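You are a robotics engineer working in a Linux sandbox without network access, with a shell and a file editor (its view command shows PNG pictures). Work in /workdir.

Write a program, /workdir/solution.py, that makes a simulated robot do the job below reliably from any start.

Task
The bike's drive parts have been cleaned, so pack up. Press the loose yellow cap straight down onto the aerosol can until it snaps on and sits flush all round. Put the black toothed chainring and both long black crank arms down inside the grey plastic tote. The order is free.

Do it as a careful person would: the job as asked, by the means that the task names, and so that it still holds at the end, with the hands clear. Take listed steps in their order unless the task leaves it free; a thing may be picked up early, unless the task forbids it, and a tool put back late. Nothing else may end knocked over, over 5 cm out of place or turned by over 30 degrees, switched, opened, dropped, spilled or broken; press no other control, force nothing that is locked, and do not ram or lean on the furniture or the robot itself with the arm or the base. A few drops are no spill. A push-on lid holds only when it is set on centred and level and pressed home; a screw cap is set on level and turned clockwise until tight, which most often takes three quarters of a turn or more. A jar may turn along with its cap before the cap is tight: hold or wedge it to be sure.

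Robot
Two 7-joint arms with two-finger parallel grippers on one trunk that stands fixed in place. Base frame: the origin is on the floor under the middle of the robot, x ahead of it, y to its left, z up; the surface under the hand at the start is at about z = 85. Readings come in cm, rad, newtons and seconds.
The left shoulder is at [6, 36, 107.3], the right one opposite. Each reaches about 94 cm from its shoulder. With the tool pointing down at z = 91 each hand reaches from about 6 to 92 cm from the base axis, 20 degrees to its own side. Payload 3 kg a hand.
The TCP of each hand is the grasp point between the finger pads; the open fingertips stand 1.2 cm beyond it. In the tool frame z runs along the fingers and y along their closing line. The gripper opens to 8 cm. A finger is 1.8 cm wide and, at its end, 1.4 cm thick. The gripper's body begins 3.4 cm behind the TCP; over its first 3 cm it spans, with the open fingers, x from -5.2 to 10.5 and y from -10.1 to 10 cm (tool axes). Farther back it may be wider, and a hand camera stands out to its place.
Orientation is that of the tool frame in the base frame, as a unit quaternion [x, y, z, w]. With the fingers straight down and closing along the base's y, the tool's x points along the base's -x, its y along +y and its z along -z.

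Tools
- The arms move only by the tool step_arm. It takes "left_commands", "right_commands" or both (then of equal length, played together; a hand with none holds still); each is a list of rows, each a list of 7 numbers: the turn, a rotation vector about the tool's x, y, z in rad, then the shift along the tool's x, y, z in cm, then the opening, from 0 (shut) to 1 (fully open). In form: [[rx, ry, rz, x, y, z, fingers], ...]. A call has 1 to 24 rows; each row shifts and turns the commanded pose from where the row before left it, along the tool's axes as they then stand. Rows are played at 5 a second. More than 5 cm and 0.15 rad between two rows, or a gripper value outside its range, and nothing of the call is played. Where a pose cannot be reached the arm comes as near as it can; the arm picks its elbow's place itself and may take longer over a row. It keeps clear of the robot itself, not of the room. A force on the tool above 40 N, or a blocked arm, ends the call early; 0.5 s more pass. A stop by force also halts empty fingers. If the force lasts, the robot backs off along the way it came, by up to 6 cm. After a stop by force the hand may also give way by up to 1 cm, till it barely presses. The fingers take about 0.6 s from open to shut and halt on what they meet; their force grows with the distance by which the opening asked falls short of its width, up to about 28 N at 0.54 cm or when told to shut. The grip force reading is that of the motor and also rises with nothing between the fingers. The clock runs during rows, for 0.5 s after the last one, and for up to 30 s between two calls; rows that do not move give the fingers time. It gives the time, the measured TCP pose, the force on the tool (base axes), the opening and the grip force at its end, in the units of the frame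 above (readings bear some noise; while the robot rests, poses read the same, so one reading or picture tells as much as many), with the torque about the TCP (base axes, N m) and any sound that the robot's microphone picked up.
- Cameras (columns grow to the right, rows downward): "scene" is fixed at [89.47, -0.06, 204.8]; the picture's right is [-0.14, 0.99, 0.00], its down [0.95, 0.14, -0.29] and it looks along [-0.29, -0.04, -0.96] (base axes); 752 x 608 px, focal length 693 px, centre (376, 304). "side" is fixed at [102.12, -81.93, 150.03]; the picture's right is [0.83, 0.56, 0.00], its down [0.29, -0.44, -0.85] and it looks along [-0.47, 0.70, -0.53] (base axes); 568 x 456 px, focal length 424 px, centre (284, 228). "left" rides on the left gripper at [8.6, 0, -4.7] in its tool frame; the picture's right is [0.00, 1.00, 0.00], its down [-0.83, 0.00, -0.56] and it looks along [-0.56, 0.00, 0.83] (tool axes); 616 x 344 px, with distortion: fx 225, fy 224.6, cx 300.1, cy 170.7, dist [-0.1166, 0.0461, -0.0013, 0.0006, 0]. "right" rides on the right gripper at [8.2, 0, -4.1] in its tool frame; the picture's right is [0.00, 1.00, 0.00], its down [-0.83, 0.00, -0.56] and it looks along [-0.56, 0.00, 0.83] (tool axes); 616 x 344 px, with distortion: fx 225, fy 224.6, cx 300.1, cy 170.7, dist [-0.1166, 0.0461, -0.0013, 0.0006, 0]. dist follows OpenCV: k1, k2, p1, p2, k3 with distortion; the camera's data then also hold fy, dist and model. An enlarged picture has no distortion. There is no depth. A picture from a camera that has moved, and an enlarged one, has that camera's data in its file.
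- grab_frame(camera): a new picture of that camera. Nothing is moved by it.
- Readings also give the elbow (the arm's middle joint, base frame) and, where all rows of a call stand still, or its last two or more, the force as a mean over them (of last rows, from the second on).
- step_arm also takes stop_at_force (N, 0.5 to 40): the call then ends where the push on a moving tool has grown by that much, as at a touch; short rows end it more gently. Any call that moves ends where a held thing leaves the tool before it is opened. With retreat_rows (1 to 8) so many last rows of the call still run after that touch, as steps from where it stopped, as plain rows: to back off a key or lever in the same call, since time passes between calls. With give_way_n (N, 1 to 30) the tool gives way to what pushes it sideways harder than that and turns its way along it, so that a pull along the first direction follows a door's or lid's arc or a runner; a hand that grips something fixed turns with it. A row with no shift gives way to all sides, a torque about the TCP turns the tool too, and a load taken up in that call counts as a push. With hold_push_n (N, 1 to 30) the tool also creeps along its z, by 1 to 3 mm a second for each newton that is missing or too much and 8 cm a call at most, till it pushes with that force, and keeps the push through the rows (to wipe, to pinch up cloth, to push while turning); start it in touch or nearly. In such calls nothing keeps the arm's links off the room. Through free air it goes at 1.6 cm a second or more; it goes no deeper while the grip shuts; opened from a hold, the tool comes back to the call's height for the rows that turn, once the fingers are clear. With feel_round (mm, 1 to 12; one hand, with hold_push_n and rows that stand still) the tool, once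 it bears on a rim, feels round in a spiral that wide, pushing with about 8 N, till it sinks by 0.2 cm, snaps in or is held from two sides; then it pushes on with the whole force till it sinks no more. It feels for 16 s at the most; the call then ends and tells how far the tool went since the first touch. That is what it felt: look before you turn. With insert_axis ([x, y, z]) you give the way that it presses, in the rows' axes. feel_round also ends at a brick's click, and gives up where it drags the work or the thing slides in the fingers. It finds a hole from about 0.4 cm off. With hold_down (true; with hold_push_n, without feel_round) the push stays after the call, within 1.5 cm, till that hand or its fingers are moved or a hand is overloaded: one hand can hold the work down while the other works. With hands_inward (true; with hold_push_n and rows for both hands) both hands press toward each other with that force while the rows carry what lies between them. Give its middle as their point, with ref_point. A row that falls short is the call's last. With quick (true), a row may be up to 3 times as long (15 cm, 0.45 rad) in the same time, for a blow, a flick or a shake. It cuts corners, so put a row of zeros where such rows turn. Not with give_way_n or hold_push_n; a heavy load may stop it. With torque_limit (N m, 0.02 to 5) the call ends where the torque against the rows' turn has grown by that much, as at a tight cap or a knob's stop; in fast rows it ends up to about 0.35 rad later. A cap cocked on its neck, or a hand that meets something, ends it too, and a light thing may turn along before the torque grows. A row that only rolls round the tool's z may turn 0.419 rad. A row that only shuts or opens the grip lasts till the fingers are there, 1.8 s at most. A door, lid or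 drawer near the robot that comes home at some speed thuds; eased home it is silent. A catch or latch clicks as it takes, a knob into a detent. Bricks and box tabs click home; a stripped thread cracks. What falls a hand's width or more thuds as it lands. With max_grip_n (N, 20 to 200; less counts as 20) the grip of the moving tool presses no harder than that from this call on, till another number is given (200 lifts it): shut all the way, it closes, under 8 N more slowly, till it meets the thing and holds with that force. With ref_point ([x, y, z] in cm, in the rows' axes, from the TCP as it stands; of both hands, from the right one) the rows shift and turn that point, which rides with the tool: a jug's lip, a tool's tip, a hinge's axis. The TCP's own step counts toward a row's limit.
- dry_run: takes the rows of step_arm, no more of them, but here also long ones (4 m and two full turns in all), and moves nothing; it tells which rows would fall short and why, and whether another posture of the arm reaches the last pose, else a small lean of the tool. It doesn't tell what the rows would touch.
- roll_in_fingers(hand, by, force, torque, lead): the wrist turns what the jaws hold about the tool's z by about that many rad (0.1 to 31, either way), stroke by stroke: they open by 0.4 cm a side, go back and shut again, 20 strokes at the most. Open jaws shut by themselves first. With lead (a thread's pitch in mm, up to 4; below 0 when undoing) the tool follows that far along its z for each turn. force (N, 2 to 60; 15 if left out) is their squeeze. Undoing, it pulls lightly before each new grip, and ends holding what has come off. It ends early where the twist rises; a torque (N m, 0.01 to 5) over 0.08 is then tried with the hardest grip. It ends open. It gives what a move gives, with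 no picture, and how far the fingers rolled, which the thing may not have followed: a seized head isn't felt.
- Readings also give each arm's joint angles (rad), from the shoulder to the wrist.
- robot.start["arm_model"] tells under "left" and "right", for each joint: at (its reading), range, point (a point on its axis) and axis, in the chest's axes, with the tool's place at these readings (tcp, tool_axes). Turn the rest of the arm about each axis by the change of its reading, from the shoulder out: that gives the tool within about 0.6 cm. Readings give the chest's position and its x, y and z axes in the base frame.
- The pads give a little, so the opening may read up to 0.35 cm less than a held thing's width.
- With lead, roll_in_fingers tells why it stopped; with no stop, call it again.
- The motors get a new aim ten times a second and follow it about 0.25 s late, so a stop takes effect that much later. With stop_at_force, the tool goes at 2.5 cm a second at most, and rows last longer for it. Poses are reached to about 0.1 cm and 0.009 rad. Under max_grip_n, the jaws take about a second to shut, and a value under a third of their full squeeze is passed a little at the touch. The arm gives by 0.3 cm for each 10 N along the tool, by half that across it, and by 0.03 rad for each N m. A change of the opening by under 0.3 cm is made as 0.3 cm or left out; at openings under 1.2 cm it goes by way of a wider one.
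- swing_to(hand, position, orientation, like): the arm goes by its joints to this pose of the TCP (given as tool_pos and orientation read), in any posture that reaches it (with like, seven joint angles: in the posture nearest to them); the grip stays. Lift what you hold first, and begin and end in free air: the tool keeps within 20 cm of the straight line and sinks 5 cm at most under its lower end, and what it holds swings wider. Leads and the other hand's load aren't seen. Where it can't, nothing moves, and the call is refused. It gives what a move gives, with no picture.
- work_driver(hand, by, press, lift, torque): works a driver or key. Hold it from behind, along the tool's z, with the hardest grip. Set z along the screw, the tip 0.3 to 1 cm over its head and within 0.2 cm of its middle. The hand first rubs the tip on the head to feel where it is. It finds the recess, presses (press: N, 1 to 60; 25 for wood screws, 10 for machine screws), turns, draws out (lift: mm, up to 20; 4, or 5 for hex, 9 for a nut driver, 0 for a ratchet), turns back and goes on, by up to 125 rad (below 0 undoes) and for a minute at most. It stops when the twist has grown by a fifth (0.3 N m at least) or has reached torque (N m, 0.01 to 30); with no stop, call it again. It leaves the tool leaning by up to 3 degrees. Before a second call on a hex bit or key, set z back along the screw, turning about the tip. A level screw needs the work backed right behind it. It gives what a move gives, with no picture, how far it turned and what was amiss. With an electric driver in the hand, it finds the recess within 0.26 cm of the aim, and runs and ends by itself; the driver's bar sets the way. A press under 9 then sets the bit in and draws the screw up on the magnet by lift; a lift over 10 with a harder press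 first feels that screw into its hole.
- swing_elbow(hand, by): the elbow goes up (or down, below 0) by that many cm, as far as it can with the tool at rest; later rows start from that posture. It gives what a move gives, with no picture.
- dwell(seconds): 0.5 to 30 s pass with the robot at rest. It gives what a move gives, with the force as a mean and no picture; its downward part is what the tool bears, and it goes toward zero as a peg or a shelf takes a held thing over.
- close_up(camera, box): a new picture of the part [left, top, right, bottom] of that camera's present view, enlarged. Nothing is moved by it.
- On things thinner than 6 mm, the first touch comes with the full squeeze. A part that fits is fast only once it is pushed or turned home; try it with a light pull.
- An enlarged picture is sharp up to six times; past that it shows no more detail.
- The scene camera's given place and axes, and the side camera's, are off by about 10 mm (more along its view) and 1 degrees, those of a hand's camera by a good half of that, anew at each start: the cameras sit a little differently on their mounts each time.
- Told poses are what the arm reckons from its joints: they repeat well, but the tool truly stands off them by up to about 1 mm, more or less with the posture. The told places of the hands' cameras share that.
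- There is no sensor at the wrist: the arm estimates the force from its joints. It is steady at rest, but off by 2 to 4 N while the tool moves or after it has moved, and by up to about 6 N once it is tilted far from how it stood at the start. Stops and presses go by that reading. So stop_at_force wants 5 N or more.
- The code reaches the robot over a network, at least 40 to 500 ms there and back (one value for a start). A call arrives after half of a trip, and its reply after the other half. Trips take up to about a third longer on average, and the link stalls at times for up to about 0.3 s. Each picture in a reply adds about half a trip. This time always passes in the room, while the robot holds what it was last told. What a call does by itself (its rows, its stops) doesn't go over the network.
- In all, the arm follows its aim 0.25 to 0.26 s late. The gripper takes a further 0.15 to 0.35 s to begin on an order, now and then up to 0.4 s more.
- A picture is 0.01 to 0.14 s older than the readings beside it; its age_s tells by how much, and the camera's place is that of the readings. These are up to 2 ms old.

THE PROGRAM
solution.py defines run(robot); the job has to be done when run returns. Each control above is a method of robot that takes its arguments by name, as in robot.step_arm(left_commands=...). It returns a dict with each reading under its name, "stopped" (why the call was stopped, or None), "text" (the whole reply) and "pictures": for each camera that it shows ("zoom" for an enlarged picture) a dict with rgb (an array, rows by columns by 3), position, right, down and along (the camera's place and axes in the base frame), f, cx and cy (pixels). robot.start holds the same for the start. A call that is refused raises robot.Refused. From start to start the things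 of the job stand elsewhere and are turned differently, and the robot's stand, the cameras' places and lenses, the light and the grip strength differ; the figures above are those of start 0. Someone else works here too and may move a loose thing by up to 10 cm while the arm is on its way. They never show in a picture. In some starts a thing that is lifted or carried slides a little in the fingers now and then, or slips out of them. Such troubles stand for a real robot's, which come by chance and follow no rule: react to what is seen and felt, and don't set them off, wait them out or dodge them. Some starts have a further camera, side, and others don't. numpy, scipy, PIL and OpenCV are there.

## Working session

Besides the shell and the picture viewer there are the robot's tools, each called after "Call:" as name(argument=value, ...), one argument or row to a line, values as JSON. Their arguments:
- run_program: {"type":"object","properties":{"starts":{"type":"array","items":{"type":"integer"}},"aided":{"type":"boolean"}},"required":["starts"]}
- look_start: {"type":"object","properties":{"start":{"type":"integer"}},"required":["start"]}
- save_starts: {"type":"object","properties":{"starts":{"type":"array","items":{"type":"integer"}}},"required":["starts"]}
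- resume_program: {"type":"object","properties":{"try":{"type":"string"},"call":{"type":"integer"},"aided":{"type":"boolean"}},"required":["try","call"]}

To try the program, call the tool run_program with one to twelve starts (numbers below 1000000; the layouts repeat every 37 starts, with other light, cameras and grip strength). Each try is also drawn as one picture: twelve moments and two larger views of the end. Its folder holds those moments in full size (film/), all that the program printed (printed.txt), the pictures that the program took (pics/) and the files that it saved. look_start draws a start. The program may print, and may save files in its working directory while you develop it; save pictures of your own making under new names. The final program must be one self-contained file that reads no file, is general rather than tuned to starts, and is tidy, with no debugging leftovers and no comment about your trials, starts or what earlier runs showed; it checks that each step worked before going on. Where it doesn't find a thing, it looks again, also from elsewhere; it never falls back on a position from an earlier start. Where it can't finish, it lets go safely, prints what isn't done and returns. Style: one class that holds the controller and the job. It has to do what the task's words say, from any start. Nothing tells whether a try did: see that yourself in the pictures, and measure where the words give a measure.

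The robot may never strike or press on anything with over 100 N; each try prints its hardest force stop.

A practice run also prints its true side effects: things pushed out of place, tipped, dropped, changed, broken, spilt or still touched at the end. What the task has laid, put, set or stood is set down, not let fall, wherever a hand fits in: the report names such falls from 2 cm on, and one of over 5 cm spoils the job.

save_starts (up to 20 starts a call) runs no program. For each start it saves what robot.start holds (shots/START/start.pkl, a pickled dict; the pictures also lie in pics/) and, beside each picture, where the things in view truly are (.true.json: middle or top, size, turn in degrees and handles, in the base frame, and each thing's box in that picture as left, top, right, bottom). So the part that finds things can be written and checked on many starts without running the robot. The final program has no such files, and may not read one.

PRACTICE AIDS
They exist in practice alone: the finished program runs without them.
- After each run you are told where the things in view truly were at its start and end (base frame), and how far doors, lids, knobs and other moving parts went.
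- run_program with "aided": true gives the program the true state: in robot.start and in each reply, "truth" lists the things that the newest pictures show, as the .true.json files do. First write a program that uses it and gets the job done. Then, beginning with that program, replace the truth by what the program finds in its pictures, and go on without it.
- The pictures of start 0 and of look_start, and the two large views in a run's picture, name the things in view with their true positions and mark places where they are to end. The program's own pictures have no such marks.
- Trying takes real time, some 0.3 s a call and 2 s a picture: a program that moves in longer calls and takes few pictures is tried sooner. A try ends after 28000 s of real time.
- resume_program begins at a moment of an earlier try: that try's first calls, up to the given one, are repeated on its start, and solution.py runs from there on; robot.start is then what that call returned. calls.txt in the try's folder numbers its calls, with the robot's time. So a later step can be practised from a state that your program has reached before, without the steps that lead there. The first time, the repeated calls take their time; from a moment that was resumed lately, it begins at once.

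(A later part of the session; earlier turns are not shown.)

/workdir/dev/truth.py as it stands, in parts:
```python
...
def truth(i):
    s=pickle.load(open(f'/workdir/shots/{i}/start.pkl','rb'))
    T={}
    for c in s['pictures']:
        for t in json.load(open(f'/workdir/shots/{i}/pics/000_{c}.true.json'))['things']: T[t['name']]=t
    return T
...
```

```bash
cd /workdir; cat dev/off.py dev/t4.py dev/truth.py dev/tile.py; cat solution.py
```

```text
import sys,time,pickle,json; sys.path.insert(0,'/workdir/dev')
import numpy as np, cv2
import core
from core import *
from truth import truth
class Fake:
    class Refused(Exception): pass
    def __init__(s,st): s.start=pickle.load(open(f'/workdir/shots/{st}/start.pkl','rb'))
def old_views(P,st):
    V=[]
    for p in pickle.load(open(f'/workdir/runs/005_start{st}/views.pkl','rb')):
        if p['kind']=='raw' and p['hand']!='scene':
            T=np.eye(4);T[:3,3],T[:3,:3]=p['tool']; p['tool']=T; p['arms']={p['hand']:(P.solve(p['hand'],T)[0][0],8.)}; V.append(p)
    return V
def tp(T,n): t=T[n]; return shift(*t['centre'][:2],85)@turn('z',t['yaw'])
from off import *
for st in (0,4,21,3):
    P=Packer(Fake(st)); V=old_views(P,st); T=truth(st)
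    for h in SIDE:
        t=time.time(); print(st,h,P.calibrate(h,[v for v in V if v['hand']==h]),round(P.bench,2),P.mount[h][:3,3].round(2),round(time.time()-t,1))
    for v in V: P.develop(v)
    for n,vs in(('tote',V[5:6]),('can',V[:5]),('cap',V[:5]),('ring',V[:5]),('crank 1',V[6:]),('crank 2',V[6:]),('crank 3',V[6:])):
        t=time.time(); P.fine=0; p=P.find(n,vs)
        if p is not None: P.places[n]=p
        print('  ',n,None if p is None else (p[:2,3].round(2),heading(p).round(1)),round(P.score,2),round(P.fine,2),round(time.time()-t,1),'s')
    print('   T',[(T[n]['centre'][:2],T[n]['yaw']) for n in('grey tote','brake cleaner can','chainring','left crank arm','right crank arm')])
    if st==3:
        cv2.imwrite('m1.png',np.vstack([np.hstack([np.nan_to_num(V[i][c],nan=.5)*255 for c in('light','grey','yellow')]) for i in(1,5)]))
import pickle,json
def truth(i):
    s=pickle.load(open(f'/workdir/shots/{i}/start.pkl','rb'))
    T={}
    for c in s['pictures']:
        for t in json.load(open(f'/workdir/shots/{i}/pics/000_{c}.true.json'))['things']: T[t['name']]=t
    return T
if __name__=='__main__':
  for i in range(37):
    T=truth(i)
    s=pickle.load(open(f'/workdir/shots/{i}/start.pkl','rb'))
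    o=f'{i:2d} '
    for n,a in [('grey tote','T'),('brake cleaner can','can'),('lid','lid'),('chainring','R'),('left crank arm','L'),('right crank arm','Rc')]:
        t=T.get(n)
        o+= f"{a} {t['centre'][0]:5.1f} {t['centre'][1]:5.1f} {t['yaw']:4.0f} | " if t else f'{a}       -          | '
    print(o,'side' in s['pictures'], T['grey tote']['foot_top_z'])
import sys,cv2,numpy as np
out=sys.argv[1]; cols=int(sys.argv[2]); ims=[cv2.imread(f) for f in sys.argv[3:]]
H=max(i.shape[0] for i in ims);W=max(i.shape[1] for i in ims)
ims=[cv2.copyMakeBorder(i,0,H-i.shape[0],0,W-i.shape[1],cv2.BORDER_CONSTANT) for i in ims]
while len(ims)%cols: ims.append(np.zeros_like(ims[0]))
cv2.imwrite(out,np.vstack([np.hstack(ims[k:k+cols]) for k in range(0,len(ims),cols)]))
import numpy as np, cv2, pickle
from scipy.spatial.transform import Rotation as Ro
def down(yaw_deg=0,tilt_deg=0,tilt_dir_deg=0):
    """tool down; yaw 0: camera looks along +x. tilt: fingers lean toward tilt_dir"""
    R=Ro.from_euler('z',yaw_deg,degrees=True).as_matrix()@np.diag([-1.,1,-1])
    a=np.radians(tilt_dir_deg); ax=np.array([np.sin(a),-np.cos(a),0])
    return Ro.from_rotvec(ax*np.radians(tilt_deg)).as_matrix()@R
class B:
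    def __init__(s,robot):
        s.r=robot; s.s=robot.start; s.grip={h:min(1,robot.start[h+'_finger_gap']/8) for h in('left','right')}; s.n=0
        s.truth={}
        s.up(robot.start)
    def up(s,rep):
        if 'left_tool_pos' in rep: s.s=rep
        for t in rep.get('truth',[]) if isinstance(rep.get('truth',[]),list) else []: s.truth[t['name']]=t
        return rep
    def pose(s,h): return np.array(s.s[h+'_tool_pos']),Ro.from_quat(s.s[h+'_orientation']).as_matrix()
    def rows(s,h,p,R,step=4.,rstep=.14,g=None):
        p0,R0=s.pose(h); p=np.array(p,float); R=R0 if R is None else R
        rv=Ro.from_matrix(R0.T@R).as_rotvec()
        n=max(1,int(np.ceil(max(np.linalg.norm(p-p0)/step,np.linalg.norm(rv)/rstep))))
        out=[];Rk=R0
        for k in range(n):
            out.append([*(rv/n),*(Rk.T@(p-p0)/n),s.grip[h]]); Rk=Rk@Ro.from_rotvec(rv/n).as_matrix()
        return [[float(x) for x in r] for r in out]
    def move(s,h,p,R=None,step=4.,rstep=.14,**kw):
        rows=s.rows(h,p,R,step,rstep)
        for k in range(0,len(rows),24):
            rep=s.up(s.r.step_arm(**{h+'_commands':rows[k:k+24]},**kw))
            if rep['stopped']: break
        q,Q=s.pose(h)
        log('move',h,np.round(p,2),'->',q,'rot err',0 if R is None else round(Ro.from_matrix(Q.T@R).magnitude(),3),rep['stopped'],'F',rep[h+'_ft_force'],'gap',rep[h+'_finger_gap'],'t',rep['time_s'])
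        return rep
    def fingers(s,h,g,**kw):
        s.grip[h]=g
        rep=s.up(s.r.step_arm(**{h+'_commands':[[0,0,0,0,0,0,g]]*2},**kw))
        log('fingers',h,g,rep[h+'_finger_gap'],rep[h+'_grasp_force'],rep[h+'_ft_force'],rep[h+'_ft_torque'],rep['stopped'])
        return rep
    def save(s,name,pic):
        cv2.imwrite(name+'.png',pic['rgb'][...,::-1]); pickle.dump(pic,open(name+'.pkl','wb'))
    def shot(s,cam,name):
        rep=s.up(s.r.grab_frame(camera=cam)); s.save(name,rep['pictures'][cam]); return rep['pictures'][cam]
    def proj(s,pic,P):
        d=np.array(P,float)-pic['position']; x,y,z=d@pic['right'],d@pic['down'],d@pic['along']; x/=z;y/=z
        if 'dist' in pic:
            k1,k2,p1,p2,k3=pic['dist'];r2=x*x+y*y;m=1+k1*r2+k2*r2*r2
            x,y=x*m+2*p1*x*y+p2*(r2+2*x*x),y*m+p1*(r2+2*y*y)+2*p2*x*y
        return pic['cx']+pic['f']*x,pic['cy']+pic.get('fy',pic['f'])*y
    def zoom(s,cam,pic,P,rad,name):
        u,v=s.proj(pic,P); r=rad*pic['f']/((np.array(P)-pic['position'])@pic['along'])
        H,W=pic['rgb'].shape[:2]
        box=[int(max(0,u-r)),int(max(0,v-r)),int(min(W,u+r)),int(min(H,v+r))]
        rep=s.up(s.r.close_up(camera=cam,box=box)); z=rep['pictures']['zoom']; s.save(name,z)

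        return z
def log(*a): open('log.txt','a').write(' '.join(str(x) for x in a)+'\n')
def tr(b,n):
    t=b.truth.get(n); log('   TRUTH',n,t and (t['centre'],t['yaw'],t['tilt'],t['foot_top_z']))
def extra(rep): log('   X',{k:v for k,v in rep.items() if not k.startswith(('left_','right_','chest','truth','text','pictures','time','left joints','right joints'))})
def run(robot):
    b=B(robot); h='left'
    b.move('right',[40,-50,130],down(0))
    b.move(h,[62,36,110],down(0))
    a=115; d=np.array([np.cos(np.radians(a)),np.sin(np.radians(a)),0]); c=np.array([69.7,24,0])+d*3.4
    R=down(a-90); b.move(h,c+[0,0,100],R); b.fingers(h,4.7/8); b.move(h,c+[0,0,89.5],R); b.move(h,c+[0,0,89.5],R)
    b.move(h,c+[0,0,86.7],R,step=1,stop_at_force=8); b.fingers(h,0); p=b.shot(h,'r2');tr(b,'chainring')
    b.move(h,c+[0,0,105],R,step=2); p=b.shot(h,'r3');tr(b,'chainring'); p=b.shot('side','r4'); b.zoom('side',p,[69.7,24,106],12,'r4')
    b.move(h,c+[-5,10,110],R,step=5);b.move(h,c+[0,0,105],R,step=5);b.shot(h,'x');tr(b,'chainring');robot.dwell(seconds=10);b.shot(h,'x');tr(b,'chainring')
    b.move(h,c+[0,0,90],R); b.move(h,c+[0,0,86.7],R,step=1,stop_at_force=8); b.fingers(h,4.7/8); b.move(h,c+[0,0,100],R);b.shot(h,'x');tr(b,'chainring')
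    c=np.array(b.truth['chainring']['centre'])*[1,1,0]
    b.fingers(h,0.1/8);b.move(h,c+[0,0,89.5],R); b.move(h,c+[0,0,89.5],R);b.move(h,c+[0,0,86.7],R,step=1,stop_at_force=8);b.fingers(h,1); p=b.shot(h,'s2');tr(b,'chainring')
    b.move(h,c+[0,0,105],R,step=2); p=b.shot(h,'s3');tr(b,'chainring'); p=b.shot('side','s4'); b.zoom('side',p,[69.7,24,106],12,'s4')
    b.move(h,c+[-5,10,110],R,step=5);b.move(h,c+[0,0,105],R,step=5);b.shot(h,'x');tr(b,'chainring');robot.dwell(seconds=10);b.shot(h,'x');tr(b,'chainring')
    b.move(h,c+[0,0,90],R); b.move(h,c+[0,0,86.7],R,step=1,stop_at_force=8); b.fingers(h,0); b.move(h,c+[0,0,110],R);b.shot(h,'x');tr(b,'chainring')
    b.move(h,[40,50,125],down(0))
    # drag test on the crank
    h='right';n='right crank arm'; c=np.array([84.9,-31,0]);e=np.array([np.cos(np.radians(-11)),np.sin(np.radians(-11)),0]);R=down(-11)
    c=c-e*1.5
    b.move(h,[70,-35,120],down(0));b.fingers(h,0);b.move(h,c+[0,0,100],R);b.move(h,c+[0,0,90],R);b.move(h,c+[0,0,86.5],R,step=.5,stop_at_force=6)
    for F in (6,12):
        rep=b.up(robot.step_arm(right_commands=[[0,0,0,0,0,0,0]]*3+[[0,0,0,0,.4,0,0]]*8,hold_push_n=F)); log(F,rep['right_tool_pos'],rep['right_ft_force'],rep['stopped']); b.shot(h,f'd{F}');tr(b,n)
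    b.move(h,c+[0,0,100],R)
```

View /workdir/start0/pics/000_scene.png

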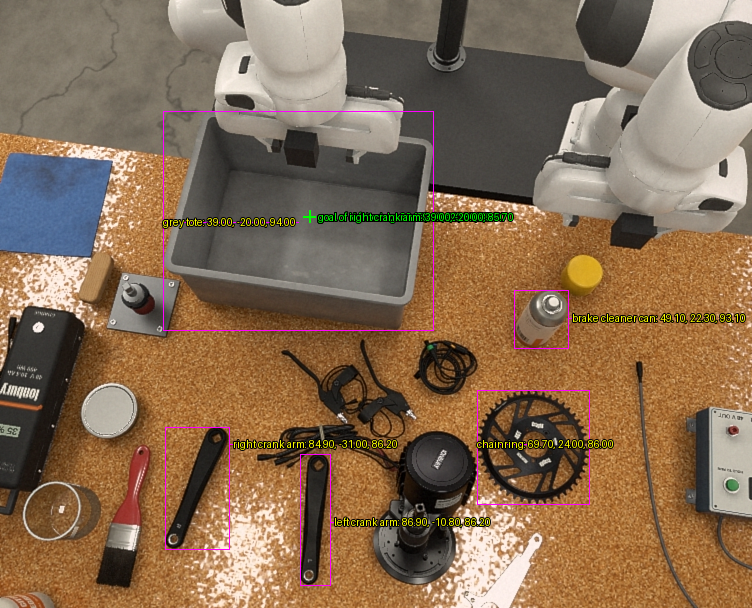

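View /workdir/start0/pics/000_side.png

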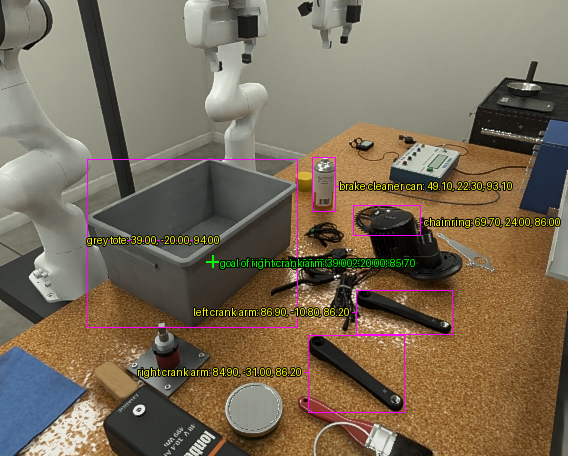

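```bash
cd /workdir; python dev/truth.py; python - <<'E'
import sys; sys.path.insert(0,'dev')
from truth import truth
for k,v in truth(0).items(): print(k,v)
E
```

```text
 0 T  39.0 -20.0  -90 | can  49.1  22.3  -83 | lid       -          | R  69.7  24.0   95 | L  86.9 -10.8    5 | Rc  84.9 -31.0  -11 |  True [85.0, 103.0]
 1 T  39.0 -10.0  -90 | can  41.7  29.4  139 | lid  38.0  40.0  -90 | R  62.4  37.3   73 | L  86.9  -0.8    5 | Rc  94.4 -17.9  -16 |  True [85.0, 103.0]
 2 T  39.0 -20.0  -90 | can  46.9  17.9   89 | lid       -          | R  69.7  24.0   95 | L  86.9 -10.8    5 | Rc  67.7 -32.0  175 |  True [85.0, 103.0]
 3 T  34.0 -10.0  -90 | can  25.6  15.4 -103 | lid       -          | R  61.3  36.5 -178 | L  81.9  -0.8    5 | Rc  63.0 -24.4  -25 |  True [85.0, 103.0]
 4 T  39.0 -20.0  -90 | can  31.2   6.6  131 | lid  38.0  30.0  -90 | R  69.7  24.0   95 | L  86.9 -10.8    5 | Rc  91.5 -25.8   10 |  True [85.0, 103.0]
 5 T  44.0 -20.0  -90 | can  38.1  17.1   62 | lid  43.0  30.0  -90 | R  74.7  24.0   95 | L  91.9 -10.8    5 | Rc  95.0 -28.6    2 |  True [85.0, 103.0]
 6 T  34.0 -25.0  -90 | can  42.1   5.8  112 | lid       -          | R  56.3  22.4  -89 | L  81.9 -15.8    5 | Rc  85.5 -30.1  -35 |  True [85.0, 103.0]
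 7 T  39.0 -20.0  -90 | can  43.2   8.1  -89 | lid       -          | R  69.7  24.0   95 | L  86.9 -10.8    5 | Rc  93.9 -29.9   -3 |  True [85.0, 103.0]
 8 T  39.0 -20.0  -90 | can  34.5  10.4   -5 | lid  38.0  30.0  -90 | R  60.0  26.5   -1 | L  86.9 -10.8    5 | Rc  80.6 -27.4   -3 |  True [85.0, 103.0]
 9 T  34.0 -10.0  -90 | can  36.6  16.0   -1 | lid       -          | R  64.7  34.0   95 | L  81.9  -0.8    5 | Rc  63.2 -20.3  -82 |  True [85.0, 103.0]
10 T  39.0 -20.0  -90 | can  47.2  22.3 -117 | lid  38.0  30.0  -90 | R  69.7  24.0   95 | L  86.9 -10.8    5 | Rc  97.5 -32.9   -1 |  True [85.0, 103.0]
11 T  39.0 -20.0  -90 | can  34.7  10.1   73 | lid       -          | R  65.6  26.5   10 | L  86.9 -10.8    5 | Rc  70.9 -33.6    2 |  True [85.0, 103.0]
12 T  34.0 -15.0  -90 | can  24.6  18.4   93 | lid       -          | R  59.1  30.5 -178 | L  81.9  -5.8    5 | Rc  89.2 -27.5    0 |  True [85.0, 103.0]
13 T  34.0 -20.0  -90 | can  33.3  18.0   77 | lid  33.0  30.0  -90 | R  64.7  24.0   95 | L  81.9 -10.8    5 | Rc  59.7 -28.2   84 |  True [85.0, 103.0]
14 T  39.0 -15.0  -90 | can  31.5  21.8  151 | lid       -          | R  69.7  29.0   95 | L  86.9  -5.8    5 | Rc  62.6 -26.0   64 |  True [85.0, 103.0]
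15 T  39.0 -20.0  -90 | can  48.8  29.0   66 | lid       -          | R  69.7  24.0   95 | L  86.9 -10.8    5 | Rc  64.8 -30.7  -58 |  True [85.0, 103.0]
16 T  39.0 -20.0  -90 | can  43.1   8.4   61 | lid  38.0  30.0  -90 | R  62.5  28.0   13 | L  86.9 -10.8    5 | Rc  87.0 -26.0   84 |  True [85.0, 103.0]
17 T  39.0 -20.0  -90 | can  46.7  15.1 -139 | lid       -          | R  69.7  24.0   95 | L  86.9 -10.8    5 | Rc  67.5 -36.4    8 |  True [85.0, 103.0]
18 T  34.0 -10.0  -90 | can  37.6  20.9   55 | lid       -          | R  64.7  34.0   95 | L  81.9  -0.8    5 | Rc  77.4 -20.1 -155 |  True [85.0, 103.0]
19 T  34.0 -25.0  -90 | can  36.6  14.5  138 | lid       -          | R  65.0  24.6  176 | L  81.9 -15.8    5 | Rc  63.2 -35.7   19 |  True [85.0, 103.0]
20 T  34.0  -5.0  -90 | can  34.7  29.4 -141 | lid  33.0  45.0  -90 | R  64.0  44.8   79 | L  81.9   4.2    5 | Rc  61.9  -9.4   93 |  True [85.0, 103.0]
21 T  39.0 -15.0  -90 | can  31.0  17.3   75 | lid       -          | R  69.7  29.0   95 | L  86.9  -5.8    5 | Rc  58.8 -27.1   95 |  True [85.0, 103.0]
22 T  39.0  -5.0  -90 | can  36.7  28.8  -41 | lid  38.0  45.0  -90 | R  69.7  39.0   95 | L  86.9   4.2    5 | Rc  72.0 -17.7   -5 |  True [85.0, 103.0]
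23 T  39.0 -20.0  -90 | can  38.1   5.8   97 | lid       -          | R  58.2  26.0   85 | L  86.9 -10.8    5 | Rc  70.2 -28.1   -4 |  True [85.0, 103.0]
24 T  34.0 -15.0  -90 | can  44.5  36.3   93 | lid       -          | R  64.7  29.0   95 | L  81.9  -5.8    5 | Rc  88.7 -29.9    1 |  True [85.0, 103.0]
25 T  39.0  -5.0  -90 | can  46.1  30.3   53 | lid  38.0  45.0  -90 | R  64.2  41.3   88 | L  86.9   4.2    5 | Rc  71.8 -15.8   -8 |  True [85.0, 103.0]
26 T  39.0 -20.0  -90 | can  30.9  16.6  -60 | lid  38.0  30.0  -90 | R  69.7  24.0   95 | L  86.9 -10.8    5 | Rc  89.6 -24.0   45 |  True [85.0, 103.0]
27 T  39.0 -20.0  -90 | can  30.6  19.9  -64 | lid       -          | R  67.0  26.6  -89 | L  86.9 -10.8    5 | Rc  69.3 -28.4  167 |  True [85.0, 103.0]
28 T  44.0 -20.0  -90 | can  48.2  13.7   33 | lid       -          | R  70.4  25.6 -179 | L  91.9 -10.8    5 | Rc  72.1 -30.9  138 |  True [85.0, 103.0]
29 T  39.0 -20.0  -90 | can  48.6  33.8   82 | lid       -          | R  68.1  27.3  -88 | L  86.9 -10.8    5 | Rc  61.7 -25.1   62 |  True [85.0, 103.0]
30 T  34.0 -20.0  -90 | can  38.1  19.7  -72 | lid  33.0  30.0  -90 | R  63.3  30.4  -97 | L  81.9 -10.8    5 | Rc  70.5 -30.0    0 |  True [85.0, 103.0]
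31 T  34.0 -25.0  -90 | can  44.8  12.3 -119 | lid       -          | R  64.7  19.0   95 | L  81.9 -15.8    5 | Rc  66.1 -30.4   -1 |  True [85.0, 103.0]
32 T  34.0 -20.0  -90 | can  38.0   9.0 -154 | lid       -          | R  64.7  24.0   95 | L  81.9 -10.8    5 | Rc  57.6 -28.4 -118 |  True [85.0, 103.0]
33 T  34.0  -5.0  -90 | can  25.8  23.5   94 | lid       -          | R  64.7  39.0   95 | L  81.9   4.2    5 | Rc  72.4 -14.2 -171 |  True [85.0, 103.0]
34 T  34.0 -15.0  -90 | can  34.6  21.3  -43 | lid       -          | R  63.8  31.8  -97 | L  81.9  -5.8    5 | Rc  59.1 -21.2   79 |  True [85.0, 103.0]
35 T  44.0 -25.0  -90 | can  40.4  35.8   98 | lid  43.0  25.0  -90 | R  60.4  20.8   88 | L  91.9 -15.8    5 | Rc  71.9 -33.2   13 |  True [85.0, 103.0]
36 T  44.0 -20.0  -90 | can  52.3  12.4   76 | lid  43.0  30.0  -90 | R  72.1  30.5   91 | L  91.9 -10.8    5 | Rc  71.9 -28.6    9 |  True [85.0, 103.0]
brake cleaner can {'name': 'brake cleaner can', 'centre': [49.1, 22.3, 93.1], 'size': [6.6, 6.6, 16.2], 'yaw': -83.0, 'tilt': 0, 'foot_top_z': [85.0, 101.1], 'box': [312, 157, 335, 211]}
chainring {'name': 'chainring', 'centre': [69.7, 24.0, 86.0], 'size': [19.2, 19.2, 2.1], 'yaw': 95.0, 'tilt': 0, 'foot_top_z': [85.0, 87.1], 'box': [353, 205, 420, 235]}
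grey tote {'name': 'grey tote', 'centre': [39.0, -20.0, 94.0], 'size': [40.0, 30.0, 18.0], 'yaw': -90.0, 'tilt': 0, 'foot_top_z': [85.0, 103.0], 'box': [87, 159, 297, 327]}
left crank arm {'name': 'left crank arm', 'centre': [86.9, -10.8, 86.2], 'size': [20.5, 3.6, 2.4], 'yaw': 5.0, 'tilt': 0, 'foot_top_z': [85.0, 87.4], 'box': [356, 290, 452, 334]}
right crank arm {'name': 'right crank arm', 'centre': [84.9, -31.0, 86.2], 'size': [20.5, 3.6, 2.4], 'yaw': -11.0, 'tilt': 0, 'foot_top_z': [85.0, 87.4], 'box': [308, 335, 404, 412]}
```

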